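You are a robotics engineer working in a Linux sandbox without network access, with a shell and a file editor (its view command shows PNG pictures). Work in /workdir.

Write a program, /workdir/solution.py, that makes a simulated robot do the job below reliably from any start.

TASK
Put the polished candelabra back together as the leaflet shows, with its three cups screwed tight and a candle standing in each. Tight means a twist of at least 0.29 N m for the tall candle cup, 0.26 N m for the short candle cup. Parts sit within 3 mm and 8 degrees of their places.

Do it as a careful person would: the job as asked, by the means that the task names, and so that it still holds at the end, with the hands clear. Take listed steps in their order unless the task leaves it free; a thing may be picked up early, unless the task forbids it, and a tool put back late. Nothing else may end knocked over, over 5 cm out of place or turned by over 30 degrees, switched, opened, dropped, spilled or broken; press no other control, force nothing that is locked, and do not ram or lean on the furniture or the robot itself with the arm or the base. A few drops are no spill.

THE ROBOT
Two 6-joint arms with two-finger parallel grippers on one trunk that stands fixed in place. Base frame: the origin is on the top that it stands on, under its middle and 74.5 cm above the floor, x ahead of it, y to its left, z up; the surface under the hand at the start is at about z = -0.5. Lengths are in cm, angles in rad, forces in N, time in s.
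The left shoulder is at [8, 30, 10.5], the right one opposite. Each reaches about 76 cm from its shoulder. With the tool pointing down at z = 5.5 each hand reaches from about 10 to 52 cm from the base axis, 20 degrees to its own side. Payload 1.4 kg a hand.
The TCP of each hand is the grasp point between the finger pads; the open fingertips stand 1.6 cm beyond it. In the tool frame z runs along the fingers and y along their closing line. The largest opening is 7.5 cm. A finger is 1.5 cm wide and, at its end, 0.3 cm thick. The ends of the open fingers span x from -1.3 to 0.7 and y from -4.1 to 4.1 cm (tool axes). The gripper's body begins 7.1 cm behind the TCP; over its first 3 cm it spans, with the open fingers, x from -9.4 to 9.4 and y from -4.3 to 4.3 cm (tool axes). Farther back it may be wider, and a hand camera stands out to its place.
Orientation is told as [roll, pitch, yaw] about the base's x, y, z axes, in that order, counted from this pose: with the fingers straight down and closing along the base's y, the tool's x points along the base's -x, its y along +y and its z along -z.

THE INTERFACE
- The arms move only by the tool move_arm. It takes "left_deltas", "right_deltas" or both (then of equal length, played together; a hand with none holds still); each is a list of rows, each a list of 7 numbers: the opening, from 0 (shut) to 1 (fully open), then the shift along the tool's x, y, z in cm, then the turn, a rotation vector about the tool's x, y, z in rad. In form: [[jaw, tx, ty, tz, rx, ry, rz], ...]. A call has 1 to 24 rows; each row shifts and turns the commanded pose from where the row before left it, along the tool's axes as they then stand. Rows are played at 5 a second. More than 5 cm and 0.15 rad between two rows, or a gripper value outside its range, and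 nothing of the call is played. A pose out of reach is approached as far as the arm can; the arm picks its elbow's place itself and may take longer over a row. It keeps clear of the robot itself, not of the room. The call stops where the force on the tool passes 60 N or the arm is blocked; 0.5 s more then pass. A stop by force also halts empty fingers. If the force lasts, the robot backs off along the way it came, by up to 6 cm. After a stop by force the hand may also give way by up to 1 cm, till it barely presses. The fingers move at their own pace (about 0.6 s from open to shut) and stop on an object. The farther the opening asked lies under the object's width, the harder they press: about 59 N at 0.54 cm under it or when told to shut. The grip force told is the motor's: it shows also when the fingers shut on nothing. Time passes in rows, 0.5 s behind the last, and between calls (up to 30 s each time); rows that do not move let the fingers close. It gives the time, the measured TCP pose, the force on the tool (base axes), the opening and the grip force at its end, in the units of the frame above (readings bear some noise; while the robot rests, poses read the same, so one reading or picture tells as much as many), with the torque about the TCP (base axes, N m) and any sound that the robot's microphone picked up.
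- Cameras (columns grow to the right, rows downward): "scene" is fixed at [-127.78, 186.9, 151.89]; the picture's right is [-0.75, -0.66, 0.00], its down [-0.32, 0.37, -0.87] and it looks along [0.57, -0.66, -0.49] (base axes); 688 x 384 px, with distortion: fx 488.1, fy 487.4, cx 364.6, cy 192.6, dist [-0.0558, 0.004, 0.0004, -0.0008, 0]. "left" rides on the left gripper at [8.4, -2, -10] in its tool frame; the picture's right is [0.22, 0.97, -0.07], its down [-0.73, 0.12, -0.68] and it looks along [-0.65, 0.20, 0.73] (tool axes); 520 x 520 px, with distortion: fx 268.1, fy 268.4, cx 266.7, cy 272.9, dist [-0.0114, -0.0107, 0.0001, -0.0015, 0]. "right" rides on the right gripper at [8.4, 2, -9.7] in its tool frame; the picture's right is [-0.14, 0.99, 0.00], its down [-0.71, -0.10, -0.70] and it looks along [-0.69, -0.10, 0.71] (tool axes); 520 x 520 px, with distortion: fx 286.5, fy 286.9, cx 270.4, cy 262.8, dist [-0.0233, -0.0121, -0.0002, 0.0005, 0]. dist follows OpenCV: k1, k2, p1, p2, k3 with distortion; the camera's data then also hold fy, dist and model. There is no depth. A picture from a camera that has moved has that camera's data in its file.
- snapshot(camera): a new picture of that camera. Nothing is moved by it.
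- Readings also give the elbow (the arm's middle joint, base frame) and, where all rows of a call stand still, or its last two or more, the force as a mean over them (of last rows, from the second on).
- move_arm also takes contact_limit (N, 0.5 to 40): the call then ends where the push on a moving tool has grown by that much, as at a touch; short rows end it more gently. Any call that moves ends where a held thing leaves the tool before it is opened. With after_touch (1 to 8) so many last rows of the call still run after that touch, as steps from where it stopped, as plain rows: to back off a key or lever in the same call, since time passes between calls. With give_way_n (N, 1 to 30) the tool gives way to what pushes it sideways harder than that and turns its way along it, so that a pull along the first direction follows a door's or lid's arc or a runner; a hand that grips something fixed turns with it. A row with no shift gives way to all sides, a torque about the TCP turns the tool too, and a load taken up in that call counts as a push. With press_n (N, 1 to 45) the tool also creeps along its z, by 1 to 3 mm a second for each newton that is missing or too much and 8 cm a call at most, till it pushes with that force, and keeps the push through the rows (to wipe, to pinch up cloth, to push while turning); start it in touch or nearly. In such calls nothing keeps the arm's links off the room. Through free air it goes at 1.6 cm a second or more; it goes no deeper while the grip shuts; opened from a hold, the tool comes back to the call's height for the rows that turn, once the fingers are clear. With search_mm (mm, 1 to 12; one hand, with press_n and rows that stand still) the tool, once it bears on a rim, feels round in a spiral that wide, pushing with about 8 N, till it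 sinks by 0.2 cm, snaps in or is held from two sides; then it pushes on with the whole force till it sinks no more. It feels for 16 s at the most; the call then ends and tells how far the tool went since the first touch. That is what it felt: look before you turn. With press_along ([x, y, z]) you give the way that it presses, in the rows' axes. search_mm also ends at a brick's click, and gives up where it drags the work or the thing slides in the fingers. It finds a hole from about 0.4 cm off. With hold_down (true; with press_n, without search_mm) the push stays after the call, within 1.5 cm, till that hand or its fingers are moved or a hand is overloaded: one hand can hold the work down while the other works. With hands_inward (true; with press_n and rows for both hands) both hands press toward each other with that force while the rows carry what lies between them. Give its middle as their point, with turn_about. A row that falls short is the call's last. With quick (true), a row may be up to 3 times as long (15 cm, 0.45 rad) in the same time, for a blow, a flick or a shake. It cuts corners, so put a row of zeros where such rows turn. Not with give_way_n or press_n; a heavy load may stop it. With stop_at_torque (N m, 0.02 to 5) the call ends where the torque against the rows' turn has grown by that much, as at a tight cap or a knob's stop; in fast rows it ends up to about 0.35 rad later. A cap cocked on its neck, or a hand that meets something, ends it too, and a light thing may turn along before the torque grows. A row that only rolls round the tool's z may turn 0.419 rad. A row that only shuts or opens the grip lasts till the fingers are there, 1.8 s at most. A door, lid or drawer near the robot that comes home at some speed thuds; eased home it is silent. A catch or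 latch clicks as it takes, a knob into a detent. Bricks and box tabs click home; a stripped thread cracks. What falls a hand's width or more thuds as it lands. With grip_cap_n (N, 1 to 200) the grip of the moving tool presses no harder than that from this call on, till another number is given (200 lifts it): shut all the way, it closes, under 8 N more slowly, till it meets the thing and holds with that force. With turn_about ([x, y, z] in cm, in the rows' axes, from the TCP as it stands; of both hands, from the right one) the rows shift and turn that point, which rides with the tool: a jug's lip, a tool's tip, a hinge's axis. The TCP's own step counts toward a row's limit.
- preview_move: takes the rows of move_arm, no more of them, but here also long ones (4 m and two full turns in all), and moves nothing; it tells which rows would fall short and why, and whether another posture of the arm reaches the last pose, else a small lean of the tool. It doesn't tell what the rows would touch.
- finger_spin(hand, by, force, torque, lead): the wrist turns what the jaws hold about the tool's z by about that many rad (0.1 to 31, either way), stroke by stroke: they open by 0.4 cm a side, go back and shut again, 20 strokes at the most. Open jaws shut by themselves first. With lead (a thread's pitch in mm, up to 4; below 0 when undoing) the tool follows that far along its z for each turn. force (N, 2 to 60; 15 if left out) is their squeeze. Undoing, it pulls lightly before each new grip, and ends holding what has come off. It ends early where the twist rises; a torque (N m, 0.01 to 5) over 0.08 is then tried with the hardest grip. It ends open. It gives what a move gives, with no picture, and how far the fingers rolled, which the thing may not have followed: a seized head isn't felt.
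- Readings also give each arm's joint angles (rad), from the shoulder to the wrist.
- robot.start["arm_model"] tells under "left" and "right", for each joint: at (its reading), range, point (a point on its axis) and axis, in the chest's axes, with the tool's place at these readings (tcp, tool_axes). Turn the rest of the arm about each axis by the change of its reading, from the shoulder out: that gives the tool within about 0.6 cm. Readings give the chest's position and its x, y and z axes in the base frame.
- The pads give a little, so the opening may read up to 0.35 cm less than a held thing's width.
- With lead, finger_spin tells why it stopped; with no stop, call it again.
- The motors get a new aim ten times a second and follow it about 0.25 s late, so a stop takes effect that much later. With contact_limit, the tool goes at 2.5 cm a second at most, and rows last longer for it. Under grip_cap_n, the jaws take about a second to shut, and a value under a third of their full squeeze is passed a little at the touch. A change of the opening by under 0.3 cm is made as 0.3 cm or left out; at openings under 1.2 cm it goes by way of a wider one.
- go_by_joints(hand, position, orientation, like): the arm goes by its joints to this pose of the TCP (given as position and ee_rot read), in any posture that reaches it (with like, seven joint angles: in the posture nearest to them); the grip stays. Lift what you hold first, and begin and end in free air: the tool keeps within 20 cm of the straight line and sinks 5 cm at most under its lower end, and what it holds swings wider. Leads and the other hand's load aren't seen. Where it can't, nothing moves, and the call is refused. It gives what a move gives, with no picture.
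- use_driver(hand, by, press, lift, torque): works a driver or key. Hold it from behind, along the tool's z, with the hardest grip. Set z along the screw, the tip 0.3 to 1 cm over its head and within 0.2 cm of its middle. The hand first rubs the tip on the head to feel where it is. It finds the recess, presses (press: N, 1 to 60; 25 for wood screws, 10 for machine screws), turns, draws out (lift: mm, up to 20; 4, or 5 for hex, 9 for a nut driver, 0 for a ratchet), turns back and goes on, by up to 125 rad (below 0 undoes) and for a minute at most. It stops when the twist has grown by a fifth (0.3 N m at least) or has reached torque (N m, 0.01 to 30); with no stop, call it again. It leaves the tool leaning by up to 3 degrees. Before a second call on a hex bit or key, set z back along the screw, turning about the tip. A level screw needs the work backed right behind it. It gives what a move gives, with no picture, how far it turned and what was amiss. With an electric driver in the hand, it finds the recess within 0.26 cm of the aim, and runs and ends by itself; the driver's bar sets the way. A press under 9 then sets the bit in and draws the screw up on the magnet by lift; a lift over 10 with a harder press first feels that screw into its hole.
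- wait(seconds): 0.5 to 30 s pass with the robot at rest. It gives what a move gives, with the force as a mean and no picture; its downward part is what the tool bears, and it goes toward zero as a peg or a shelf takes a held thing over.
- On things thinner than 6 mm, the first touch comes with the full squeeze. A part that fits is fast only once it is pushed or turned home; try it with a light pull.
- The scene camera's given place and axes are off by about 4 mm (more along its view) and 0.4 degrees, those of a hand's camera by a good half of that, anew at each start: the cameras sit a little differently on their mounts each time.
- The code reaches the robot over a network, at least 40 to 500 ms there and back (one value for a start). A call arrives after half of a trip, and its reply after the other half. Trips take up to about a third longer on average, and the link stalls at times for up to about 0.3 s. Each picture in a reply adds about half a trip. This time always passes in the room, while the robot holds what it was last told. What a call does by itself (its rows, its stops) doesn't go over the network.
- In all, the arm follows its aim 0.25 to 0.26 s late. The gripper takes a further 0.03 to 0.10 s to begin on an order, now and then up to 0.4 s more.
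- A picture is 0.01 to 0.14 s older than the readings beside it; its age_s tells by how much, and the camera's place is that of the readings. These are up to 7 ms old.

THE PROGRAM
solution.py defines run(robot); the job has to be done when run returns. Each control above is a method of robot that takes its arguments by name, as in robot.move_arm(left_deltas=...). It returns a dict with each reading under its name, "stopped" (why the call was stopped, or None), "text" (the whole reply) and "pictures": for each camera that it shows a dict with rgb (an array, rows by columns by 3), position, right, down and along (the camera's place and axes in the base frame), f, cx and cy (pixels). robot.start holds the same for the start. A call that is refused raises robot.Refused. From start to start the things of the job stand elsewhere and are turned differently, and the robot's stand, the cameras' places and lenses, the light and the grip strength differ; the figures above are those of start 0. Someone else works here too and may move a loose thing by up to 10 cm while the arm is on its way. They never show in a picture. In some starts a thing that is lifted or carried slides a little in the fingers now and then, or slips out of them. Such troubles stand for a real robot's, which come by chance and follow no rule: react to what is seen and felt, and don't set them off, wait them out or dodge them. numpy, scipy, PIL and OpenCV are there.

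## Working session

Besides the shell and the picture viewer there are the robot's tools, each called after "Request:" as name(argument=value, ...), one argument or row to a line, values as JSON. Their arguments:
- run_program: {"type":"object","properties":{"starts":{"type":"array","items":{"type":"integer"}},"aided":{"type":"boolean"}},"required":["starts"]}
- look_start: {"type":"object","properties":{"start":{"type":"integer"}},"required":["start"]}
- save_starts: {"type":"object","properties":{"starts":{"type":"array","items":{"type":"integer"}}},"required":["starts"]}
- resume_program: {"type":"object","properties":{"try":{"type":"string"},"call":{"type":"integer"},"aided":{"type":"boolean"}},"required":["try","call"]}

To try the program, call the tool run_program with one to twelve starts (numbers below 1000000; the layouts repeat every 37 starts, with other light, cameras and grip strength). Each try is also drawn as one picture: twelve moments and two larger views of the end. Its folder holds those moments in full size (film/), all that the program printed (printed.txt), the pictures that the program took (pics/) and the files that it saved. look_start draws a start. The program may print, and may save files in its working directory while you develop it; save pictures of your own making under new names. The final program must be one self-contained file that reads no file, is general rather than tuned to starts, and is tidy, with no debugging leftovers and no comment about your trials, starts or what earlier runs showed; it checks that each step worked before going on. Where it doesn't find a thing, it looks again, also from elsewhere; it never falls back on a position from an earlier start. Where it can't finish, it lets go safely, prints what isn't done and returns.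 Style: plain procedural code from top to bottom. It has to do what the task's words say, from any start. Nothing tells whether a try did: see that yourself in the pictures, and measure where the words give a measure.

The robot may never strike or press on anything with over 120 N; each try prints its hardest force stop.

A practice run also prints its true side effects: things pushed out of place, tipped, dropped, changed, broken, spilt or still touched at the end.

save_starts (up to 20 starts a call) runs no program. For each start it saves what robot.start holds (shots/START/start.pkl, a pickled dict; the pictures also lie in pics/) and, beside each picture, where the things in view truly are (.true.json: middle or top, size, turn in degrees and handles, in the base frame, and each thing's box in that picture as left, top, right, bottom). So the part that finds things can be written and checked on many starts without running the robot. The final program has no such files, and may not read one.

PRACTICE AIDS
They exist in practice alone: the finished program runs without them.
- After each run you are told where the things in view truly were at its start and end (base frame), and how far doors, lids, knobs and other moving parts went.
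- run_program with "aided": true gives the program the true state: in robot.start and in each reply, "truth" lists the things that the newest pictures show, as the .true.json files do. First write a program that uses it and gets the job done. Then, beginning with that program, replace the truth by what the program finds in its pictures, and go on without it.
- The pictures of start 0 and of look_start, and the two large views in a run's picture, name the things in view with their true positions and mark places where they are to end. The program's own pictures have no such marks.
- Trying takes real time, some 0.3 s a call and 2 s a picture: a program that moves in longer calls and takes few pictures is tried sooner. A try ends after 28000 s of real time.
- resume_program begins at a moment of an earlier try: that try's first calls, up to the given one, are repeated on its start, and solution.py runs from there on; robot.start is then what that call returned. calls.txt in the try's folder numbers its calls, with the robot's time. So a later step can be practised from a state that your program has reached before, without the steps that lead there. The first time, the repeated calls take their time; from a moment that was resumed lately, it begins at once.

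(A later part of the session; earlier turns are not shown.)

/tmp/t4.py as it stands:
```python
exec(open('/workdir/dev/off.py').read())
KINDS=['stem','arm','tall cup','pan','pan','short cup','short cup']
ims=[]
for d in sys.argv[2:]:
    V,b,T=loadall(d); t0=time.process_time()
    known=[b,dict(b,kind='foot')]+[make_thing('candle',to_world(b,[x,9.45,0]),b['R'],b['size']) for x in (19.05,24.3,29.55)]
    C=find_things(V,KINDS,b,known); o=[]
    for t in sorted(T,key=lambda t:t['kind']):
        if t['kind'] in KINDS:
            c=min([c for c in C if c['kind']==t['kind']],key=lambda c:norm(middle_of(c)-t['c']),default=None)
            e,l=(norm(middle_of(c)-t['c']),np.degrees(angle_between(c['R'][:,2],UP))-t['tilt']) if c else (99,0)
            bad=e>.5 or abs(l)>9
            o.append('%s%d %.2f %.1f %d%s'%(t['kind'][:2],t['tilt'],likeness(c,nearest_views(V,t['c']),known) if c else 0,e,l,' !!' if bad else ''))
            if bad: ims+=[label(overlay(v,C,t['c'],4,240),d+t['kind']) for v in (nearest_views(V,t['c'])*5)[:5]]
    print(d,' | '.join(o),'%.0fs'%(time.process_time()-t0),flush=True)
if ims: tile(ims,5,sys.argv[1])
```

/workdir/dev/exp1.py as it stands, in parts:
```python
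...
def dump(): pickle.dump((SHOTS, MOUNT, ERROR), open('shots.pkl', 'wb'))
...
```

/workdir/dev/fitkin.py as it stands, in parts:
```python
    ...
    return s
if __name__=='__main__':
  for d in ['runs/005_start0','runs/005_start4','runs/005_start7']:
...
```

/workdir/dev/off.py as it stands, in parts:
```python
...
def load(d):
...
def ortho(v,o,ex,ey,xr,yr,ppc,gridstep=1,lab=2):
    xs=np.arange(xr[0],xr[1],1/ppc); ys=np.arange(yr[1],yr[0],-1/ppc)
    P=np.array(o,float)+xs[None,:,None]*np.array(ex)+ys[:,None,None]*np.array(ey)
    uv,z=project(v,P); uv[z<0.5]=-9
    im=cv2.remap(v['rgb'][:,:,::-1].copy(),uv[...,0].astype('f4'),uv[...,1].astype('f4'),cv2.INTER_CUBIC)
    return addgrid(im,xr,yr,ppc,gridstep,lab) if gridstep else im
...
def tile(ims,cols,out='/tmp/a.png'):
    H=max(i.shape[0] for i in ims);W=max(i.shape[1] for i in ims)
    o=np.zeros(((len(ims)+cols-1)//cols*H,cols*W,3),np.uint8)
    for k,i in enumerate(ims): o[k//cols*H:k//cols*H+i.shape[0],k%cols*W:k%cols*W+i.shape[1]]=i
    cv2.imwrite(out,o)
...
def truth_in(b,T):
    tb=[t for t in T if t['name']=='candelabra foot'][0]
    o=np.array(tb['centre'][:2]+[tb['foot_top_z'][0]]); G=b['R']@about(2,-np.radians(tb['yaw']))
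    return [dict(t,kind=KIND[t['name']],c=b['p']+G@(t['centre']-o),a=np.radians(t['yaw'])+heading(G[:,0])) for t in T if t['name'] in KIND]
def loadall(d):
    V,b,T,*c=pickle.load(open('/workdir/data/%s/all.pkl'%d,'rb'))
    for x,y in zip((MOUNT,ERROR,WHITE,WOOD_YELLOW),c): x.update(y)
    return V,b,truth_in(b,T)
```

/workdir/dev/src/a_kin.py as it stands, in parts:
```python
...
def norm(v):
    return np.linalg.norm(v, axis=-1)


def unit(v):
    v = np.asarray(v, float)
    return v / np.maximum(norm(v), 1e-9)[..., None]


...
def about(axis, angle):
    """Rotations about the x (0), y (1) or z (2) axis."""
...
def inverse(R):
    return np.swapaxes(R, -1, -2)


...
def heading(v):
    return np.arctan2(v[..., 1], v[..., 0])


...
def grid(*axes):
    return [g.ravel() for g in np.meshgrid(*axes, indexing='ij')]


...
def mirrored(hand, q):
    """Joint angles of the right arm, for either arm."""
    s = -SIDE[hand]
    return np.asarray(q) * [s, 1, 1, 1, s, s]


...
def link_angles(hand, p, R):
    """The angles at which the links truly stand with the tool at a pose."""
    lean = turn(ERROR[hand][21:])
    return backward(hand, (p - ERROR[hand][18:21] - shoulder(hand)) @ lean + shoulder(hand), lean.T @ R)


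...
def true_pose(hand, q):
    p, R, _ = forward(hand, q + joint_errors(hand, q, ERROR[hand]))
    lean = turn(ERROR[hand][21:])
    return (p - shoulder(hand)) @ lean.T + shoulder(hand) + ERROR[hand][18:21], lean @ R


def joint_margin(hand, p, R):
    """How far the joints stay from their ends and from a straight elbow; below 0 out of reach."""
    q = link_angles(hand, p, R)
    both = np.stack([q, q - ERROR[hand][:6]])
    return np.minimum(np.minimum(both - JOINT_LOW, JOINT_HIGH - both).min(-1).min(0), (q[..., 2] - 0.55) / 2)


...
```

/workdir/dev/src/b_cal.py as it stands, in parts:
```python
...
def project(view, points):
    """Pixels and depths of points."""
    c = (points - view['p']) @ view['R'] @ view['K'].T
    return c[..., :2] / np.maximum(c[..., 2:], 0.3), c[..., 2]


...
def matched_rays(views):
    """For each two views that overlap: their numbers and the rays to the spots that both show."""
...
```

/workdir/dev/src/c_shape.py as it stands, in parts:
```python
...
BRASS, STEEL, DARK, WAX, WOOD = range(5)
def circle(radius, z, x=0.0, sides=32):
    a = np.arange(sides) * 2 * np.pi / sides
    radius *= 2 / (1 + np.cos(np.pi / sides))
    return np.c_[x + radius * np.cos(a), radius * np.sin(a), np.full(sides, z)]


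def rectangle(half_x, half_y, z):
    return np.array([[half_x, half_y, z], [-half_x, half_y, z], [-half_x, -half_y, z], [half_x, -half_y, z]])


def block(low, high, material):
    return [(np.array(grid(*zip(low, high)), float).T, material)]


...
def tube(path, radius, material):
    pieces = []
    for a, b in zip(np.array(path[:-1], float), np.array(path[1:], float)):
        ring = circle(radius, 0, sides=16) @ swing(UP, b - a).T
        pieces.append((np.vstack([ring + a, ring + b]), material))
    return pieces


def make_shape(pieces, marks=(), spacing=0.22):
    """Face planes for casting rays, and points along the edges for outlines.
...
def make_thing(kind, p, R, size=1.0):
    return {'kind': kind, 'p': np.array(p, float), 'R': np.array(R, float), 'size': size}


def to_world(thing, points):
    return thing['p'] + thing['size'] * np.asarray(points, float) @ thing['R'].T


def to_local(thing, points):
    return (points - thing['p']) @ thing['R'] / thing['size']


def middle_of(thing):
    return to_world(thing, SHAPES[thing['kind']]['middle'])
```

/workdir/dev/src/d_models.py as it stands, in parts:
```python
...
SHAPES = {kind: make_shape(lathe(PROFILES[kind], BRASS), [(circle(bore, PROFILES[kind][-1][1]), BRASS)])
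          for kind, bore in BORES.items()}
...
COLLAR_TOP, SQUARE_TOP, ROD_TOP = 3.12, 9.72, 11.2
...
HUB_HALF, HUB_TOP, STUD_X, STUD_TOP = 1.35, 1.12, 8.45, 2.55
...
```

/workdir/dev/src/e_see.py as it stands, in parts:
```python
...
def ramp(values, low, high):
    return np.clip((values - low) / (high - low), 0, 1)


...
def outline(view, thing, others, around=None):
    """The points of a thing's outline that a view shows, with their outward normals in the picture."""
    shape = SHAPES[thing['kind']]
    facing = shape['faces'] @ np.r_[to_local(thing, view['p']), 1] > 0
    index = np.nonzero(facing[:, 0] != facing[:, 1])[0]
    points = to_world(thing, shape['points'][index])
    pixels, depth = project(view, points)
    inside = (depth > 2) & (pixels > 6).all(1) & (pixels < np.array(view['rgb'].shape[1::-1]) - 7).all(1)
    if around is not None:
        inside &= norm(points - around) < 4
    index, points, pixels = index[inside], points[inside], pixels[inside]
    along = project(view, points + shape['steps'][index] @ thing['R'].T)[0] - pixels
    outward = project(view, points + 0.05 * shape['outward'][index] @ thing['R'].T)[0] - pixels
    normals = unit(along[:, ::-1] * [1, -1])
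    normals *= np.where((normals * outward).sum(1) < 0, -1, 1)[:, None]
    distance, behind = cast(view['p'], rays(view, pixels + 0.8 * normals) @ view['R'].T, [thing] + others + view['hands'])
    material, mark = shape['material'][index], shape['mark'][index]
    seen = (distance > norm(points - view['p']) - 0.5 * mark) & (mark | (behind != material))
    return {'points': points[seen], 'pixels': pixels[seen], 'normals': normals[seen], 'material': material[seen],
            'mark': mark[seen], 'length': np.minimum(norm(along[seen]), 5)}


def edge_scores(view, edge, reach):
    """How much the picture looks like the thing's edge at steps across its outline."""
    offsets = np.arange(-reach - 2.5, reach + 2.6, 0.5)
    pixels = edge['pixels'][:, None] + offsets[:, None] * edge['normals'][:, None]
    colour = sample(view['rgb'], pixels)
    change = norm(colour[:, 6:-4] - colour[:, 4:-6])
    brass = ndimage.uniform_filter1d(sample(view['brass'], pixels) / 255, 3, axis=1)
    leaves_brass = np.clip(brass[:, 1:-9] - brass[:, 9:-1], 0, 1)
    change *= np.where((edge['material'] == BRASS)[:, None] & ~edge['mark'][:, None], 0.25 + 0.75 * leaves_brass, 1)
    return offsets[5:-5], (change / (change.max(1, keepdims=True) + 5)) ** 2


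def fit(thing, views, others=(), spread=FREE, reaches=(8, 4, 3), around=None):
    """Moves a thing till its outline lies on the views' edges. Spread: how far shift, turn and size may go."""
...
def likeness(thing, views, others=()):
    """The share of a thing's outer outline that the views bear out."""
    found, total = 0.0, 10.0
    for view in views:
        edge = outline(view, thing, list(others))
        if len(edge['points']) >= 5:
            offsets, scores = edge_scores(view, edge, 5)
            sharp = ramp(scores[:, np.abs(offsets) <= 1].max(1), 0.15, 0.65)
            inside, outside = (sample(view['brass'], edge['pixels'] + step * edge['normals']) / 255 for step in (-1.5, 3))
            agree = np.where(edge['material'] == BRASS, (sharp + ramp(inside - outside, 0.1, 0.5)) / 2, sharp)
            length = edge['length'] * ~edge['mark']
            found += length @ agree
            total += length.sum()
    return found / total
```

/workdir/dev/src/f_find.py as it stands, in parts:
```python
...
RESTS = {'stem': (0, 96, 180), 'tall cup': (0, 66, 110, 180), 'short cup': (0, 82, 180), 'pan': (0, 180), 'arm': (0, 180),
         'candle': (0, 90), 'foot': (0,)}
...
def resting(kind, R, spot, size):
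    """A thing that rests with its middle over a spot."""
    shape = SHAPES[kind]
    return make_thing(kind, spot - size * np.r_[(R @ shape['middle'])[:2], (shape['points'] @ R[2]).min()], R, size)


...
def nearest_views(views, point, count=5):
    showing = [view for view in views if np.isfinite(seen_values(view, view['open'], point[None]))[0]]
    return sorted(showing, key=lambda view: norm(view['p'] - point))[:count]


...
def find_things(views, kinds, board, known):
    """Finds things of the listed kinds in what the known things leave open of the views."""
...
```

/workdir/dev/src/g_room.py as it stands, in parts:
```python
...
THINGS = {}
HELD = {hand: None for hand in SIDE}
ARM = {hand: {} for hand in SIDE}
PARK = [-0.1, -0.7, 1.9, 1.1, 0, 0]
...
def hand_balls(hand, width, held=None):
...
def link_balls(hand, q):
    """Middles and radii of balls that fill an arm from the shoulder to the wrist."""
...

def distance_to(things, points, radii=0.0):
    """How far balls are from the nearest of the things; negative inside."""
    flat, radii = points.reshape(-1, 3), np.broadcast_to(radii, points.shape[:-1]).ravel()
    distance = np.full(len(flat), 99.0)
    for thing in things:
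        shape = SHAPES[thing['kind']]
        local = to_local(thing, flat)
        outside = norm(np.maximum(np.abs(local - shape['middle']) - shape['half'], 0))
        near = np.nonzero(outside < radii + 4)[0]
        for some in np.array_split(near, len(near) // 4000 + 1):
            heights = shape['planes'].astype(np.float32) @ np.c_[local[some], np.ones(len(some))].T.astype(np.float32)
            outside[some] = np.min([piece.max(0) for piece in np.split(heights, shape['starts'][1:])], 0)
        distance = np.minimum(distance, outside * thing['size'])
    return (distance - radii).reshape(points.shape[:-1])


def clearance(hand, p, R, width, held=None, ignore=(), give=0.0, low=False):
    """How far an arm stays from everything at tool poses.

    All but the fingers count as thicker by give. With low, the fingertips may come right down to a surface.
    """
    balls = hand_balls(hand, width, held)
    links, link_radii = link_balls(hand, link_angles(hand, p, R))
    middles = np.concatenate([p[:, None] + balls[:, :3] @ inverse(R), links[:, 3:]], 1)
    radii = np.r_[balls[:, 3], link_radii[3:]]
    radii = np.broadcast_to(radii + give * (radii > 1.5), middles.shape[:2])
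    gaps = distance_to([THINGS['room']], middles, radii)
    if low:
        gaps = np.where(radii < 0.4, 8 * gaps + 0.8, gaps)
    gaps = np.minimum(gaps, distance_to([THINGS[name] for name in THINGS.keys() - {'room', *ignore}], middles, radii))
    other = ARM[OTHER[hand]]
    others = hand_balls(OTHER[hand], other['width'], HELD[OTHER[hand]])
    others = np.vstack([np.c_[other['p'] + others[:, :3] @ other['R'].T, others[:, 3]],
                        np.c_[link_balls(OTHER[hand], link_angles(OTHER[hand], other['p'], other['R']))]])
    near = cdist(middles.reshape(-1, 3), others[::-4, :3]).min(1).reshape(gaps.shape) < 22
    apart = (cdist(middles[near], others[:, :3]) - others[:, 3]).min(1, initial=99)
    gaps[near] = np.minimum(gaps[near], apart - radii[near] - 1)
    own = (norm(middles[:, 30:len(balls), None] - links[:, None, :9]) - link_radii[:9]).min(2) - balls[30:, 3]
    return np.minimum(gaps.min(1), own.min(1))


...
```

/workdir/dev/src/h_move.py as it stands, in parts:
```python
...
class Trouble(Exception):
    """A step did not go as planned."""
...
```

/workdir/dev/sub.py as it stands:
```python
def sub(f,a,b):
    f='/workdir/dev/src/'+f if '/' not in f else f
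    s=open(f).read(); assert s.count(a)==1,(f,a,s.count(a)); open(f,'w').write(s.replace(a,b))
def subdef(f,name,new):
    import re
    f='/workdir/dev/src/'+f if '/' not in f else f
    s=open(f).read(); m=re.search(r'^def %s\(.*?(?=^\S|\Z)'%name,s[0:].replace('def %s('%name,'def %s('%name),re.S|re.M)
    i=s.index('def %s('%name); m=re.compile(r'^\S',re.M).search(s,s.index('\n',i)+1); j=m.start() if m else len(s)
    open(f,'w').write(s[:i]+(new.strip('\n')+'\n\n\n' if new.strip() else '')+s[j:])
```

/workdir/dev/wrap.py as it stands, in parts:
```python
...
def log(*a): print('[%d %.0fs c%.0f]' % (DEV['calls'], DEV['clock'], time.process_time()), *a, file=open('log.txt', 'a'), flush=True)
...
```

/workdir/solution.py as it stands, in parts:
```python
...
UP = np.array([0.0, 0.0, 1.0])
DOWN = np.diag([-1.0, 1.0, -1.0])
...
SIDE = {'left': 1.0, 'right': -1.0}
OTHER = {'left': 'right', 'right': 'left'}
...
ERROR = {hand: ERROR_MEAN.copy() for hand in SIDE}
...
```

```bash
cd /workdir/dev
cat > /tmp/e.py <<'E'
exec(open('/workdir/dev/sub.py').read())
# outline: brass contrast
sub('e_see.py',"inside &= norm(points - around) < 4","inside &= norm(points - around) < 2.5")
sub('e_see.py',"""    return {'points': points[seen], 'pixels': pixels[seen], 'normals': normals[seen], 'material': material[seen],
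            'mark': mark[seen], 'length': np.minimum(norm(along[seen]), 5)}""",
"""    brass_side = ~mark * (1.0 * (material == BRASS) - (behind == BRASS))
    return {'points': points[seen], 'pixels': pixels[seen], 'normals': normals[seen], 'brass side': brass_side[seen],
            'mark': mark[seen], 'length': np.minimum(norm(along[seen]), 5)}""")
sub('e_see.py',"""    leaves_brass = np.clip(brass[:, 1:-9] - brass[:, 9:-1], 0, 1)
    change *= np.where((edge['material'] == BRASS)[:, None] & ~edge['mark'][:, None], 0.25 + 0.75 * leaves_brass, 1)
""","""    side = edge['brass side'][:, None]
    change *= np.where(side != 0, 0.25 + 0.75 * np.clip(side * (brass[:, 1:-9] - brass[:, 9:-1]), 0, 1), 1)
""")
sub('e_see.py',"""            agree = np.where(edge['material'] == BRASS, (sharp + ramp(inside - outside, 0.1, 0.5)) / 2, sharp)
""","""            side = edge['brass side']
            agree = np.where(side != 0, (sharp + ramp(side * (inside - outside), 0.1, 0.5)) / 2, sharp)
""")
sub('g_room.py',"""    others = hand_balls(OTHER[hand], other['width'], HELD[OTHER[hand]])
    others = np.vstack([np.c_[other['p'] + others[:, :3] @ other['R'].T, others[:, 3]],
                        np.c_[link_balls(OTHER[hand], link_angles(OTHER[hand], other['p'], other['R']))]])
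""","""    others = np.vstack([arm_balls(OTHER[hand], *pose) for pose in [(other['p'], other['R'])] + other['claims']])
""")
sub('g_room.py',"def distance_to(",'''def arm_balls(hand, p, R):
    balls = hand_balls(hand, ARM[hand]['width'], HELD[hand])
    return np.vstack([np.c_[p + balls[:, :3] @ R.T, balls[:, 3]], np.c_[link_balls(hand, link_angles(hand, p, R))]])


def distance_to(''')
sub('g_room.py','"""How far an arm stays from everything at tool poses.','"""How far an arm stays, at tool poses, from everything, and from the poses that the other arm has claimed.')
E
python3 /tmp/e.py
cat > src/i_grip.py <<'E'
# ---------------------------------------------------------------- choosing grips

STEM_TOP, PAN_FLOOR, CUP_DEPTH, THREAD = COLLAR_TOP + 5.72, 0.25, 1.8, 0.43

# The leaflet's steps: the kind of part, what carries it, its seat there, and how far it goes down onto or into that.
STEPS = {
    'stem': ('stem', 'foot', (0, 0, COLLAR_TOP), ROD_TOP - COLLAR_TOP),
    'arm': ('arm', 'foot', (0, 0, STEM_TOP), ROD_TOP - STEM_TOP),
    'tall cup': ('tall cup', 'foot', (0, 0, STEM_TOP + HUB_TOP), ROD_TOP - STEM_TOP - HUB_TOP),
    'left pan': ('pan', 'arm', (-STUD_X, 0, HUB_TOP), STUD_TOP - HUB_TOP),
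    'right pan': ('pan', 'arm', (STUD_X, 0, HUB_TOP), STUD_TOP - HUB_TOP),
    'left cup': ('short cup', 'arm', (-STUD_X, 0, HUB_TOP + PAN_FLOOR), STUD_TOP - HUB_TOP - PAN_FLOOR),
    'right cup': ('short cup', 'arm', (STUD_X, 0, HUB_TOP + PAN_FLOOR), STUD_TOP - HUB_TOP - PAN_FLOOR),
    'left candle': ('candle', 'left cup', (0, 0, 3.8 - CUP_DEPTH), CUP_DEPTH),
    'middle candle': ('candle', 'tall cup', (0, 0, 5.2 - CUP_DEPTH), CUP_DEPTH),
    'right candle': ('candle', 'right cup', (0, 0, 3.8 - CUP_DEPTH), CUP_DEPTH),
}
MOUNTED = set()

# For each kind: the height on its axis where it is held, the point of the pads that comes there, and its width there.
GRIPS = {'stem': (2.2, [-0.1, 0, 0.4], 3.5), 'arm': (0.95, [0.15, 0, 1.0], 2.7), 'arm end': (0.75, [0.15, 0, 1.0], 2.7),
         'tall cup': (4.4, [0, 0, 0.6], 3.0), 'short cup': (2.9, [0, 0, 0.6], 3.0), 'pan': (0.95, [0.15, 0, 1.0], 5.0),
         'candle': (6.5, [-0.2, 0, 0.2], 2.0)}
AROUND = np.radians(np.arange(0, 360, 10))
TILTS = np.arange(-2.3, 2.35, 0.1)
HOVER = 5.0


def seat(name):
    """The part of a step as it is to sit."""
    kind, carrier, place, _ = STEPS[name]
    return dict(THINGS[carrier], kind=kind, p=to_world(THINGS[carrier], place))


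def entry_depth(name):
    return STEPS[name][3] * THINGS['foot']['size']


def grip_width(thing):
    return GRIPS[thing['kind']][2] * thing['size']


def grip_poses(thing, around, tilt):
    """Tool poses that hold a thing, turned around its axis and tilted about the closing line, camera downward."""
    height, bite, _ = GRIPS[thing['kind']]
    R = thing['R'] @ about(2, around) @ about(1, -np.asarray(tilt)) @ DOWN
    return to_world(thing, [0, 0, height]) - R @ bite, R


def grip_turns(thing):
    """The turns around a thing's axis at which the fingers can close on it level."""
    if thing['kind'] == 'arm':
        return np.array([0, np.pi])
    if abs(thing['R'][2, 2]) > 0.97:
        return AROUND
    return np.arctan2(thing['R'][2, 1], thing['R'][2, 0]) + np.array([0, np.pi])


def rate_poses(hand, thing, p, R, spare, lift, ignore):
    """How well an arm can come straight down to tool poses and close on a thing there; -inf where it cannot."""
    margin = np.minimum(joint_margin(hand, p, R), joint_margin(hand, p + lift * UP, R))
    good = np.nonzero(margin > 0.03)[0]
    balls = hand_balls(hand, grip_width(thing) + 0.5)
    body = THINGS['arm'] if thing['kind'] == 'arm end' else thing
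    good = good[distance_to([body], p[good, None] + balls[:, :3] @ inverse(R[good]), balls[:, 3]).min(1) > 0]
    gap = np.full(len(good), 1.0)
    for height in np.linspace(0, lift, 3):
        if len(good):
            gap = np.minimum(gap, clearance(hand, p[good] + height * UP, R[good], grip_width(thing) + spare,
                                            ignore=ignore, give=0.5, low=True))
            good, gap = good[gap > 0.1], gap[gap > 0.1]
    rating = np.full(len(p), -np.inf)
    rating[good] = np.log(gap) + np.log(np.minimum(margin[good], 0.2) / 0.2)
    return rating


def rate_grips(hand, thing, spare, lift, ignore):
    """For each tilt, the best turn around the thing's axis and its rating."""
    turns = grip_turns(thing)
    tilt, around = grid(TILTS, turns)
    p, R = grip_poses(thing, around, tilt)
    rating = rate_poses(hand, thing, p, R, spare, lift, ignore) - 0.05 * norm(link_angles(hand, p, R)[:, 4:])
    rating = rating.reshape(len(TILTS), -1)
    return turns[rating.argmax(1)], rating.max(1)


def stopovers(name, thing):
    """Ways to set a thing down, upright or as it lies, on roomy spots of the board."""
    spots = to_world(THINGS['board'], np.c_[tuple(grid(np.arange(-26, 27, 2), np.arange(-10, 9, 2), [0]))])
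    room = distance_to([THINGS[other] for other in THINGS.keys() - {'room', name}], spots + UP)
    kind, R = thing['kind'], thing['R']
    yaws = np.radians(np.arange(0, 360, 30))
    turns = about(2, yaws[:6]) if kind == 'arm' else [np.eye(3)]
    if kind not in ('arm', 'pan') and R[2, 2] < 0.9:
        turns += list(about(2, yaws) @ (R if R[2, 2] > -0.6 else about(1, np.radians(RESTS[kind][1]))))
    for _ in range(3):
        spot = spots[room.argmax()]
        if room.max() > 2.5:
            yield from (resting(kind, R, spot, thing['size']) for R in turns)
        room[norm(spots - spot) < 12] = 0


def plan_fetch(name):
    """The hand and grip for a step's part, and where to set it down first if no grip serves its seat as well."""
    def ratings(thing, spare=1.6, lift=HOVER):
        return np.array([rate_grips(hand, thing, spare, lift, [name])[1] for hand in SIDE])

    here = ratings(THINGS[name])
    there = ratings(seat(name), 1.2, entry_depth(name) + 2) - 0.8 * np.abs(TILTS - 0.55)
    best, stopover = here + there, None
    rating = best.max()
    for spot in stopovers(name, THINGS[name]) if rating < -2 else ():
        between = ratings(spot)
        both = min((here + between).max(), (between + there).max()) - 1.2
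        if both > rating:
            rating, best, stopover = both, here + between, spot
    if rating == -np.inf:
        raise Trouble('no hand can take the %s' % STEPS[name][0])
    side, k = np.unravel_index(best.argmax(), best.shape)
    hand = list(SIDE)[side]
    return hand, rate_grips(hand, THINGS[name], 1.6, HOVER, [name])[0][k], TILTS[k], stopover, rating


E
cat > /tmp/t5.py <<'E'
exec(open('/workdir/dev/off.py').read())
def setup(d):
    V,b,T=loadall(d); THINGS.clear()
    f='/workdir/data/%s/found.pkl'%d
    cand=[make_thing('candle',to_world(b,[x,9.45,0]),b['R'],b['size']) for x in (19.05,24.3,29.55)]
    if not os.path.exists(f): pickle.dump(find_things(V,['stem','arm','tall cup','pan','pan','short cup','short cup'],b,[b,dict(b,kind='foot')]+cand),open(f,'wb'))
    C=sorted(pickle.load(open(f,'rb'))+cand,key=lambda t:-t['p'][1])
    THINGS.update(board=b,room=dict(b,kind='room'),foot=dict(b,kind='foot'),stand=make_thing('stand',[0,0,0],np.eye(3)))
    for n,s in STEPS.items():
        k=[c['kind'] for c in C].index(s[0]); THINGS[n]=C.pop(k)
    for h in SIDE:
        q=mirrored(h,PARK); p,R=true_pose(h,q); ARM[h].update(q=q,p=p,R=R,width=7.5,claims=[])
    return V,T
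if __name__=='__main__' and sys.argv[0].endswith('t5.py'):
  for d in sys.argv[1:]:
    V,T=setup(d); o=[]; t0=time.process_time()
    for n in STEPS:
        try:
            h,a,t,s,r=plan_fetch(n); o.append('%s %s %.1f %.1f%s'%(n[:1]+n.split()[-1][:3],h[0],t,r,' via%.0f'%np.degrees(np.arccos(s['R'][2,2])) if s else ''))
        except Trouble as e: o.append(n+' !!!')
        THINGS[n]=seat(n)
    print(d,' | '.join(o),'%.0fs'%(time.process_time()-t0),[round(t['foot_top_z'][0]-[u for u in T if u['kind']=='foot'][0]['foot_top_z'][0],1) for t in T if t['kind']=='candle'][:1],flush=True)
E
export OMP_NUM_THREADS=1; (python3 /tmp/t5.py 0 1 2 4 5 11 > /tmp/o1 2>&1 & python3 /tmp/t5.py 6 7 8 9 10 3 > /tmp/o2 2>&1; wait); cat /tmp/o1 /tmp/o2
```

```text
0 sste r 0.6 -0.2 | arm !!! | tcup r 0.5 -0.1 | lpan l 0.5 -0.1 | rpan r 0.4 -1.6 | left cup !!! | rcup r 1.5 -0.8 | lcan r 0.8 -0.2 | mcan r 0.6 -0.1 | rcan r 0.5 -0.0 2s [0.0]
1 sste l 0.6 -0.2 | aarm l 0.5 -1.1 | tcup r 0.5 -0.1 | lpan l 0.6 -0.1 | rpan r 0.3 -0.4 | lcup l 1.1 -0.5 | right cup !!! | lcan r 0.7 -0.1 | mcan r 0.6 -0.0 | rcan r 0.5 -0.0 2s [0.0]
2 sste l 0.6 -0.3 | aarm l 0.5 -1.1 | tcup r 0.6 -0.0 | lpan l 0.5 -0.0 | rpan r 0.7 -0.7 | lcup l 0.8 -0.4 | rcup r 1.2 -0.6 | lcan l 0.7 -0.2 | mcan r 0.8 -0.2 | rcan r 0.6 -0.0 2s [0.0]
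4 sste l -2.0 -2.1 via92 | aarm l 0.3 -1.3 | tcup l 0.5 -0.0 | lpan l 0.6 -0.2 | rpan r 0.6 -0.1 | lcup l 0.8 -0.3 | rcup r 0.8 -0.3 | lcan l 0.7 -0.1 | mcan r 0.7 -0.2 | rcan r 0.5 -0.0 2s [0.0]
5 sste l 0.6 -0.2 | aarm l 0.6 -1.1 | tcup l 0.6 -0.0 | lpan l 0.6 -0.1 | rpan r 0.1 -1.2 | lcup r 0.7 -0.3 | rcup r 0.8 -0.5 | lcan r 0.6 -0.0 | mcan r 0.6 -0.0 | rcan r 0.5 -0.0 2s [0.0]
11 sste r 0.6 -0.3 | aarm l 0.5 -1.2 | tall cup !!! | lpan l 0.5 -0.0 | rpan r 0.3 -1.4 | lcup l 0.9 -0.3 | rcup r 1.2 -0.7 | lcan r 0.8 -0.2 | mcan r 0.6 -0.1 | rcan r 0.5 -0.0 2s [0.0]
6 sste l 0.6 -0.2 | aarm l 0.5 -1.1 | tcup r 0.5 -0.0 | lpan l 0.5 -0.1 | rpan r 0.3 -0.4 | lcup l -0.8 -1.4 | rcup r 1.6 -0.9 | lcan r 0.7 -0.1 | mcan r 0.6 -0.0 | rcan r 0.5 -0.0 2s [0.0]
7 sste l 0.6 -0.2 | aarm l 0.5 -1.1 | tall cup !!! | lpan l 0.5 -0.1 | rpan l 0.6 -0.1 | lcup l 1.2 -0.6 | rcup r 1.0 -0.4 | lcan r 0.6 -0.0 | mcan r 0.6 -0.0 | rcan r 0.5 -0.0 2s [0.0]
8 sste l 0.6 -0.2 | aarm l 0.5 -1.1 | tcup r 0.6 -0.1 | lpan l 0.5 -0.0 | rpan r 0.6 -0.1 | lcup l 1.2 -0.7 | rcup r -0.8 -1.2 | lcan r 0.6 -0.1 | mcan r 0.5 -0.0 | rcan r 0.5 -0.0 2s [0.0]
9 sste l 0.6 -0.3 | aarm l 0.5 -1.1 | tcup l 0.6 -0.1 | lpan l 0.6 -0.1 | rpan r 0.7 -0.2 | lcup l -0.8 -1.4 | rcup l -0.7 -1.2 | lcan r 0.8 -0.2 | mcan r 0.6 -0.1 | rcan r 0.5 -0.0 2s [0.0]
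10 sste l 0.6 -0.2 | aarm l 0.5 -1.1 | tcup l 0.5 -0.0 | lpan l 0.5 -0.1 | rpan r -0.5 -1.7 | left cup !!! | rcup r 1.3 -0.8 | lcan r 0.7 -0.1 | mcan r 0.6 -0.0 | rcan r 0.5 -0.0 2s [0.0]
3 sste r 0.6 -0.2 | aarm l 0.5 -1.1 | tcup r 0.5 -0.1 | lpan l 0.6 -0.1 | rpan l -0.5 -2.5 via0 | lcup l 1.0 -0.4 | rcup r 1.2 -0.5 | lcan r 0.8 -0.2 | mcan r 0.6 -0.1 | rcan r 0.5 -0.0 2s [0.0]
```

```bash
cd /workdir/dev; cat > /tmp/t6.py <<'E'
exec(open('/tmp/t5.py').read())
def why(n):
    th=THINGS[n]; print('==',d,n,middle_of(th),to_local(THINGS['board'],middle_of(th)),th['R'][:,2])
    for h in SIDE:
        for a in grip_turns(th)[:2]:
            p,R=grip_poses(th,a+0*TILTS,TILTS); m=np.minimum(joint_margin(h,p,R),joint_margin(h,p+HOVER*UP,R)); o=[]
            for k in np.nonzero((m>0.03)&(R[:,2,2]<-.6))[0][::2]:
                balls=hand_balls(h,grip_width(th)+.5); own=distance_to([th],p[k]+balls[:,:3]@R[k].T,balls[:,3])
                balls=hand_balls(h,grip_width(th)+1.6); G={x:distance_to([THINGS[x]],p[k]+balls[:,:3]@R[k].T,balls[:,3]) for x in THINGS if x!=n}; x=min(G,key=lambda x:G[x].min())
                o.append('%.1f own%.2f %s%.2f#%d all%.2f'%(TILTS[k],own.min(),x,G[x].min(),G[x].argmin(),clearance(h,p[k:k+1],R[k:k+1],grip_width(th)+1.6,ignore=[n],give=.5,low=True)[0]))
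            if o: print(h,'%.1f'%a,' | '.join(o))
for d,n in [('0','arm'),('0','left cup'),('1','right cup'),('7','tall cup'),('11','tall cup'),('10','left cup')]:
    setup(d)
    for x in STEPS:
        if x==n: break
        THINGS[x]=seat(x)
    why(n)
E
OMP_NUM_THREADS=1 python3 /tmp/t6.py
```

```text
== 0 arm [47.58 20.68  1.82] [-18.41  14.61   1.29] [0.02 0.01 1.  ]
left 0.0 -0.9 own-0.72 room-2.86#20 all-5.03 | -0.7 own-0.29 room-1.07#41 all-3.78 | -0.5 own-0.08 room-0.24#41 all-2.64 | -0.3 own0.10 room0.28#1 all-1.70 | -0.1 own0.10 room0.34#21 all-0.99 | 0.1 own0.10 room0.34#21 all-0.56 | 0.3 own0.10 room0.34#21 all-0.42
left 3.1 -0.4 own0.09 room0.26#22 all-1.30 | -0.2 own0.10 room0.33#22 all-0.67 | 0.0 own0.10 room0.34#1 all-0.30 | 0.2 own0.10 room0.35#0 all-0.22 | 0.4 own0.10 room0.33#21 all-0.45 | 0.6 own0.10 room0.31#21 all-0.98 | 0.8 own0.10 room-0.23#55 all-1.79
== 0 left cup [14.35 23.82  1.  ] [-20.3  -19.09   0.46] [-0.32 -0.95  0.06]
left 3.1 -2.3 own0.09 room-2.18#41 all-2.18 | -2.1 own0.12 room-0.11#28 all-2.29 | -1.9 own0.15 room0.15#25 all-2.88 | -1.7 own0.16 room0.13#25 all-3.04 | -1.5 own0.16 room0.23#25 all-3.50 | -1.3 own0.17 room0.28#0 all-3.27
left 6.2 0.6 own0.18 room-2.67#20 all-2.67 | 0.8 own0.18 room-0.62#20 all-2.03 | 1.0 own0.20 stand-0.16#34 all-1.82 | 1.2 own0.16 room0.29#0 all-0.92 | 1.4 own0.14 room0.30#2 all-0.96 | 1.6 own0.13 room0.30#2 all-2.13 | 1.8 own0.14 room0.27#0 all-3.00 | 2.0 own0.14 room0.25#0 all-3.36
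right 3.1 -1.1 own0.20 room0.25#0 all-4.13 | -0.9 own0.21 room0.25#0 all-3.24 | -0.7 own0.19 room-0.51#55 all-2.15
== 1 right cup [ 12.67 -21.82   0.87] [ 18.7  -22.12   0.46] [-0.67  0.7   0.24]
left -3.1 -0.9 own0.22 stand-0.15#26 all-3.13 | -0.7 own0.19 stand-0.29#26 all-4.05 | -0.5 own0.18 stand-0.45#26 all-5.29
right -3.1 -2.2 own0.11 room-2.85#20 all-2.85 | -2.0 own0.13 room-0.79#20 all-0.79 | -1.8 own0.17 stand-0.28#21 all-0.51 | -1.6 own0.18 stand-0.21#21 all-1.07 | -1.4 own0.18 stand-0.12#23 all-1.26 | -1.2 own0.20 stand-0.12#23 all-1.38 | -1.0 own0.23 stand-0.11#23 all-1.31
right 0.1 0.5 own0.18 stand-1.59#13 all-6.23 | 0.7 own0.18 stand-1.09#7 all-3.99 | 0.9 own0.19 stand-0.72#7 all-1.89 | 1.1 own0.18 stand-0.52#4 all-0.52 | 1.3 own0.14 stand-0.54#4 all-0.64 | 1.5 own0.13 stand-0.52#4 all-1.23 | 1.7 own0.13 stand-0.32#4 all-1.42 | 1.9 own0.15 stand-0.25#1 all-1.16
== 7 tall cup [11.32 -4.09  1.22] [ -2.68 -20.17   1.1 ] [-0.92 -0.12  0.37]
left -2.8 -2.1 own-0.54 room-2.17#20 all-2.17 | -1.9 own-0.54 room-0.12#20 all-0.42 | -1.7 own-0.47 stand1.50#55 all1.00 | -1.5 own-0.31 stand0.06#55 all-0.44 | -1.3 own-0.08 stand-0.82#55 all-1.32 | -1.1 own0.14 stand-1.91#54 all-2.41 | -0.9 own0.18 stand-2.42#54 all-2.92 | -0.7 own0.19 stand-2.49#52 all-4.83 | -0.5 own0.18 stand-4.14#52 all-7.23
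left 0.3 0.3 own0.19 stand-5.24#45 all-7.27 | 0.5 own0.19 stand-5.33#45 all-8.30 | 0.7 own0.18 stand-5.19#45 all-9.16 | 0.9 own0.18 stand-5.26#42 all-8.60 | 1.1 own0.18 stand-5.25#42 all-6.31 | 1.3 own0.15 stand-4.30#42 all-4.80 | 1.5 own0.13 stand-3.30#41 all-3.30 | 1.7 own0.13 stand-1.86#41 all-1.86 | 1.9 own0.16 stand0.00#41 all0.00
right -2.8 -1.9 own-0.54 room-0.12#20 all-0.75 | -1.7 own-0.47 stand-1.01#55 all-1.51 | -1.5 own-0.31 stand-3.29#55 all-3.79 | -1.3 own-0.08 stand-4.88#55 all-5.38 | -1.1 own0.14 stand-5.11#55 all-5.61 | -0.9 own0.18 stand-4.26#55 all-4.76 | -0.7 own0.19 stand-3.31#55 all-4.01 | -0.5 own0.18 stand-4.14#52 all-7.88 | -0.3 own0.18 stand-4.21#50 all-7.50
right 0.3 0.3 own0.19 stand-5.24#45 all-5.74 | 0.5 own0.19 stand-5.33#45 all-5.83 | 0.7 own0.18 stand-5.19#45 all-5.86 | 0.9 own0.18 stand-5.26#42 all-8.83 | 1.1 own0.18 stand-5.25#42 all-6.01 | 1.3 own0.15 stand-4.30#42 all-4.80 | 1.5 own0.13 stand-3.30#41 all-3.30
== 11 tall cup [ 9.57 -9.23  2.18] [ 15.27 -20.75   1.25] [-0.93  0.21 -0.3 ]
left -3.1 -2.3 own-0.48 room0.56#1 all0.89 | -2.1 own-0.54 room0.57#1 all0.42 | -1.9 own-0.55 stand0.16#54 all-0.34 | -1.7 own-0.47 stand-0.78#54 all-2.37 | -1.5 own-0.31 stand-1.04#54 all-4.70 | -1.3 own-0.08 stand-1.82#52 all-6.93 | -1.1 own0.14 stand-2.83#52 all-8.72
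left 0.1 1.0 own0.20 stand-3.95#45 all-5.42 | 1.2 own0.16 stand-3.93#45 all-6.85 | 1.4 own0.13 stand-3.83#42 all-8.06 | 1.6 own0.13 stand-3.94#42 all-8.50 | 1.8 own0.14 stand-3.67#42 all-6.95 | 2.0 own0.14 stand-2.78#42 all-4.86 | 2.2 own-0.05 stand-1.82#41 all-2.40
right -3.1 -2.3 own-0.48 stand-0.99#55 all-1.49 | -2.1 own-0.54 stand-2.88#55 all-3.38 | -1.9 own-0.55 stand-3.74#55 all-4.24 | -1.7 own-0.47 stand-3.62#55 all-4.12 | -1.5 own-0.31 stand-3.03#55 all-4.07
right 0.1 1.0 own0.20 stand-3.95#45 all-4.45 | 1.2 own0.16 stand-3.93#45 all-4.43 | 1.4 own0.13 stand-3.83#42 all-4.97 | 1.6 own0.13 stand-3.94#42 all-6.97 | 1.8 own0.14 stand-3.67#42 all-8.18 | 2.0 own0.14 stand-2.78#42 all-4.08 | 2.2 own-0.05 stand-1.82#41 all-1.82
== 10 left cup [12.52 18.49  0.6 ] [-21.46 -18.53   0.63] [ 0.29 -0.95  0.05]
left -3.1 -2.1 own0.12 stand-5.14#52 all-6.72
left 0.0 0.8 own0.18 right cup-1.47#42 all-1.97 | 1.0 own0.20 right cup-1.10#41 all-2.23 | 1.2 own0.16 room-0.38#1 all-2.25 | 1.4 own0.14 stand-1.11#55 all-3.18 | 1.6 own0.13 stand-3.33#55 all-6.06 | 1.8 own0.15 stand-5.16#55 all-6.95 | 2.0 own0.15 stand-6.16#55 all-6.66 | 2.2 own0.11 stand-6.17#55 all-6.67
right -3.1 -1.3 own0.18 room-0.39#21 all-2.35 | -1.1 own0.21 room-0.42#21 all-2.60 | -0.9 own0.21 room-0.42#21 all-2.60 | -0.7 own0.20 right cup-0.88#55 all-2.34
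```

```bash
cd /workdir/dev; cat > /tmp/t7.py <<'E'
exec(open('/workdir/dev/off.py').read())
def cloud(V):
    o=[]
    for i,j,a,b in matched_rays(V):
        a,b=a@V[i]['R'].T,b@V[j]['R'].T; t=V[j]['p']-V[i]['p']; n=np.cross(a,b); s=(np.cross(t,b)*n).sum(1)/(n*n).sum(1)
        ok=(np.abs(unit(n)@t)<.1)&(s>3)&(norm(n)>.15); o.append((V[i]['p']+s[:,None]*a)[ok])
    return np.vstack(o)
for d in sys.argv[1:]:
    V,b,T,*c=pickle.load(open('/workdir/data/%s/all.pkl'%d,'rb')); P=(cloud(V)-b['p'])@b['R']/b['size']
    L=P[(P[:,1]>16.5)&(P[:,1]<45)&(P[:,2]>1)&(P[:,2]<30)&(abs(P[:,0])<40)]; best=(0,)
    for k in range(500):
        s=L[np.random.choice(len(L),3,replace=False)]; c=np.linalg.lstsq(np.c_[np.ones(3),s[:,0],s[:,2]],s[:,1],rcond=None)[0]; m=abs(c[0]+c[1]*L[:,0]+c[2]*L[:,2]-L[:,1])<.2
        if m.sum()>best[0]: best=m.sum(),c,L[m].min(0),L[m].max(0)
    tb=[t for t in T if 'foot' in t['name']][0]; G=about(2,np.radians(tb['yaw']))
    print(d,len(L),*best,b['p'],[((np.array(t['centre'])-tb['centre'])@G,t['size'],t['yaw']-tb['yaw']) for t in T if 'leaflet' in t['name']][:1])
E
export OMP_NUM_THREADS=1; (python3 /tmp/t7.py 0 1 2 4 5 11 > /tmp/o1 2>&1 & python3 /tmp/t7.py 6 7 8 9 10 3 > /tmp/o2 2>&1; wait); cat /tmp/o1 /tmp/o2
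cat > /tmp/v1.py <<'E'
exec(open('/workdir/dev/off.py').read())
ims=[]
def wire(v,im,pts,col):
    u,z=project(v,pts)
    for a,b in zip(u,np.roll(u,-1,0)):
        if z.min()>1: cv2.line(im,tuple(int(x*2) for x in a),tuple(int(x*2) for x in b),col,1,cv2.LINE_AA)
for d,k,c in [('1',4,(6,-30,8)),('1',1,(6,-30,6)),('1',2,(0,0,5)),('7',12,(6,30,8)),('7',9,(6,30,6)),('7',13,(0,0,10))]:
    V,b,T=loadall(d); v=V[k]; im=cv2.resize(v['rgb'][:,:,::-1],None,fx=2,fy=2,interpolation=cv2.INTER_CUBIC)
    print({h:ERROR[h][18:21] for h in SIDE},b['p'][2]-.85)
    for h,s in SIDE.items():
        o=ERROR[h][18:21]*[1,1,0]
        wire(v,im,rectangle(4.1,11.5,1.5)+[5.6,30*s,0],(255,0,255))
        for z in (2,6,10,14): wire(v,im,circle(4.6,z)+[6,30*s,0],(255,255,0))
    for z in (0,5,10,20): wire(v,im,circle(6,z),(0,255,255))
    u=project(v,np.array(c,float))[0]*2; ims.append(cv2.getRectSubPix(im,(440,440),tuple(np.clip(u,220,820))))
tile(ims,3)
E
python3 /tmp/v1.py
```

```text
0 669 618 [18.88  0.    0.58] [-15.04  19.48   1.02] [21.62 30.75 20.84] [32.45  3.05  0.54] [(array([-0.07, 28.03,  6.9 ]), [42.0, 19.3, 26.5], 0.0)]
1 1222 1123 [18.57 -0.01  0.57] [-20.01  19.18   1.01] [19.17 31.43 22.79] [33.44 -0.69  0.41] [(array([-0.52, 28.45,  6.7 ]), [42.0, 19.3, 26.5], 0.0)]
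2 589 514 [18.76  0.03  0.57] [-16.42  19.05   1.04] [17.96 30.97 21.16] [31.9  11.24  0.56] [(array([ 0.34, 29.03,  6.6 ]), [42.0, 19.3, 26.5], 1.0)]
4 797 703 [18.98 -0.    0.58] [-18.2   19.64   1.29] [20.47 32.2  23.1 ] [34.97  9.05  0.34] [(array([ 0.02, 28.02,  7.  ]), [42.0, 19.3, 26.5], 0.0)]
5 1050 909 [18.62 -0.    0.58] [-19.66  19.1    1.01] [15.86 29.44 18.82] [35.07 -7.    0.53] [(array([ 0.11, 28.01,  6.8 ]), [42.0, 19.3, 26.5], 0.0)]
11 555 509 [18.07  0.    0.57] [-12.56  18.57   1.12] [15.36 26.45 14.74] [31.89  5.34  0.89] [(array([-0.17, 28.13,  6.6 ]), [42.0, 19.3, 26.5], 0.0)]
6 1145 1036 [18.19 -0.    0.57] [-19.32  18.61   1.  ] [17.57 29.7  20.32] [32.42  0.06  1.22] [(array([-0.19, 28.1 ,  6.7 ]), [42.0, 19.3, 26.5], 0.0)]
7 833 757 [18.32  0.    0.57] [-20.67  18.91   1.03] [14.31 27.6  16.16] [32.34 -4.76  0.09] [(array([-1.54, 28.24,  6.6 ]), [42.0, 19.3, 26.5], 0.0)]
8 852 745 [18.89  0.04  0.57] [-20.34  19.15   1.04] [15.15 31.23 21.39] [35.95 -4.    0.23] [(array([-0.61, 28.56,  6.7 ]), [42.0, 19.3, 26.5], 2.0)]
9 797 692 [19.22 -0.    0.59] [-20.35  19.84   1.05] [17.24 34.13 25.73] [35.5  1.9  0.2] [(array([-0.04, 28.15,  7.  ]), [42.0, 19.3, 26.5], 0.0)]
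10 1117 975 [18.58 -0.01  0.58] [-22.66  19.25   1.1 ] [12.82 31.47 21.84] [33.53 -0.65 -0.03] [(array([-2.77, 28.35,  6.8 ]), [42.0, 19.3, 26.5], -1.0)]
3 581 529 [18.47 -0.    0.58] [-7.6  18.96  1.03] [27.29 27.46 15.65] [33.93  2.    0.82] [(array([12.31, 28.38,  6.6 ]), [42.0, 19.3, 26.5], 0.0)]
{'left': array([ 0.03,  0.  , -0.12]), 'right': array([-0.46, -0.22, -0.05])} -0.44383484865176837
{'left': array([ 0.03,  0.  , -0.12]), 'right': array([-0.46, -0.22, -0.05])} -0.44383484865176837
{'left': array([ 0.03,  0.  , -0.12]), 'right': array([-0.46, -0.22, -0.05])} -0.44383484865176837
{'left': array([ 0.79, -0.43, -0.28]), 'right': array([-1.04, -0.4 ,  0.16])} -0.7635334001819317
{'left': array([ 0.79, -0.43, -0.28]), 'right': array([-1.04, -0.4 ,  0.16])} -0.7635334001819317
{'left': array([ 0.79, -0.43, -0.28]), 'right': array([-1.04, -0.4 ,  0.16])} -0.7635334001819317
```

View /tmp/a.png

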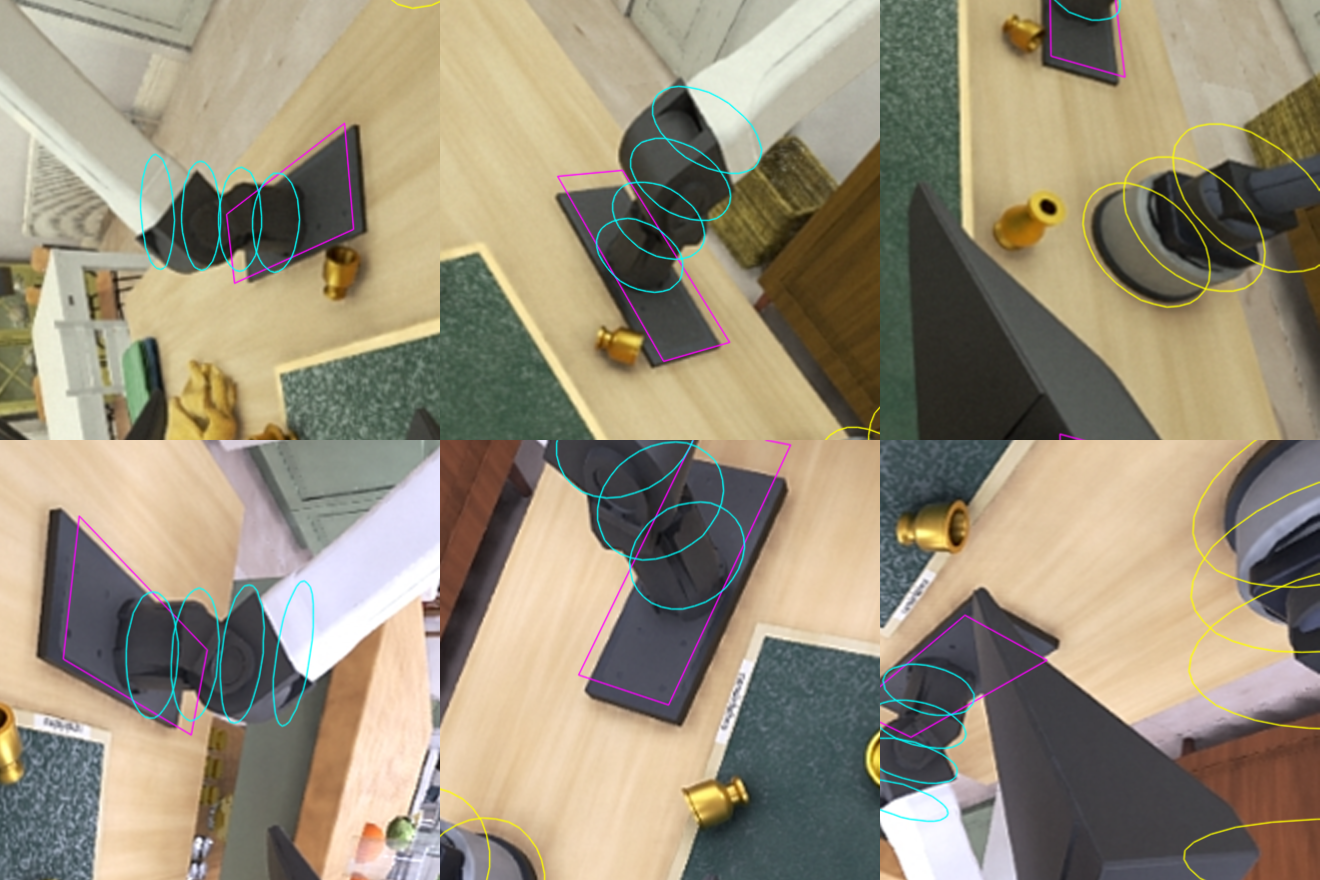

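```bash
cd /workdir/dev; cat > /tmp/v1.py <<'E'
exec(open('/workdir/dev/off.py').read())
ims=[]
for d in ['1','7','6']:
    V,b,T=loadall(d); z=b['p'][2]-.85*b['size']
    for h,s in SIDE.items():
        c=np.array([6,30*s,z+.5]); W=nearest_views(V,c,6); best=[]
        col=make_thing('col',[6+ERROR[h][18],30*s+ERROR[h][19],0],np.eye(3)); SHAPES['col']=make_shape(tube([(0,0,0),(0,0,16)],4.6,DARK),spacing=50)
        for hx in (3.5,3.65,3.8):
          for hy in (10,10.5,11):
            for th in (.6,1,1.4):
                SHAPES['plate']=make_shape(block((-hx,-hy,0),(hx,hy,th),DARK),spacing=.5)
                f=fit(make_thing('plate',[6,30*s,z],np.eye(3)),W,[col],[1,1,1,1e-4,1e-4,.03,1e-4],(10,6,3)); best.append((likeness(f,W,[col]),hx,hy,th,f['p']-[0,0,z],np.degrees(heading(f['R'][:,0]))))
        print(d,h,round(z,2),ERROR[h][18:21],*[('%.2f'%x[0],*x[1:5],'%.1f'%x[5]) for x in sorted(best,key=lambda x:-x[0])[:2]])
    for v in nearest_views(V,np.array([2,0,8.]),3):
        ex=unit(np.cross(UP,v['p'])); ims.append(ortho(v,[0,0,0],ex,UP,(-8,8),(-3,27),14,1,5))
tile(ims,5)
E
OMP_NUM_THREADS=1 python3 /tmp/v1.py
```

```text
1 left -0.46 [ 0.03  0.   -0.12] ('0.85', 3.65, 11, 0.6, array([ 5.91, 29.69,  0.01]), '0.2') ('0.85', 3.5, 11, 0.6, array([ 6.06, 29.69,  0.01]), '0.2')
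1 right -0.46 [-0.46 -0.22 -0.05] ('0.76', 3.8, 11, 0.6, array([  5.82, -30.01,   0.03]), '0.2') ('0.72', 3.8, 11, 1, array([  5.81, -30.02,  -0.05]), '0.1')
7 left -0.79 [ 0.79 -0.43 -0.28] ('0.74', 3.65, 11, 1, array([ 5.89, 29.13, -0.  ]), '0.5') ('0.74', 3.8, 11, 1, array([ 5.75, 29.13, -0.01]), '0.4')
7 right -0.79 [-1.04 -0.4   0.16] ('0.84', 3.8, 10.5, 1.4, array([  6.38, -30.23,  -0.02]), '0.8') ('0.83', 3.65, 11, 1, array([  6.48, -30.8 ,  -0.14]), '0.8')
6 left 0.35 [ 0.88 -0.44  0.1 ] ('0.85', 3.8, 11, 1.4, array([ 5.44, 29.31,  0.01]), '0.4') ('0.84', 3.8, 10.5, 1.4, array([ 5.16, 29.32, -0.47]), '0.2')
6 right 0.35 [0.18 0.05 0.08] ('0.86', 3.8, 11, 1.4, array([  5.85, -30.16,   0.06]), '0.3') ('0.85', 3.8, 10.5, 1.4, array([  5.36, -30.4 ,  -0.74]), '0.9')
```

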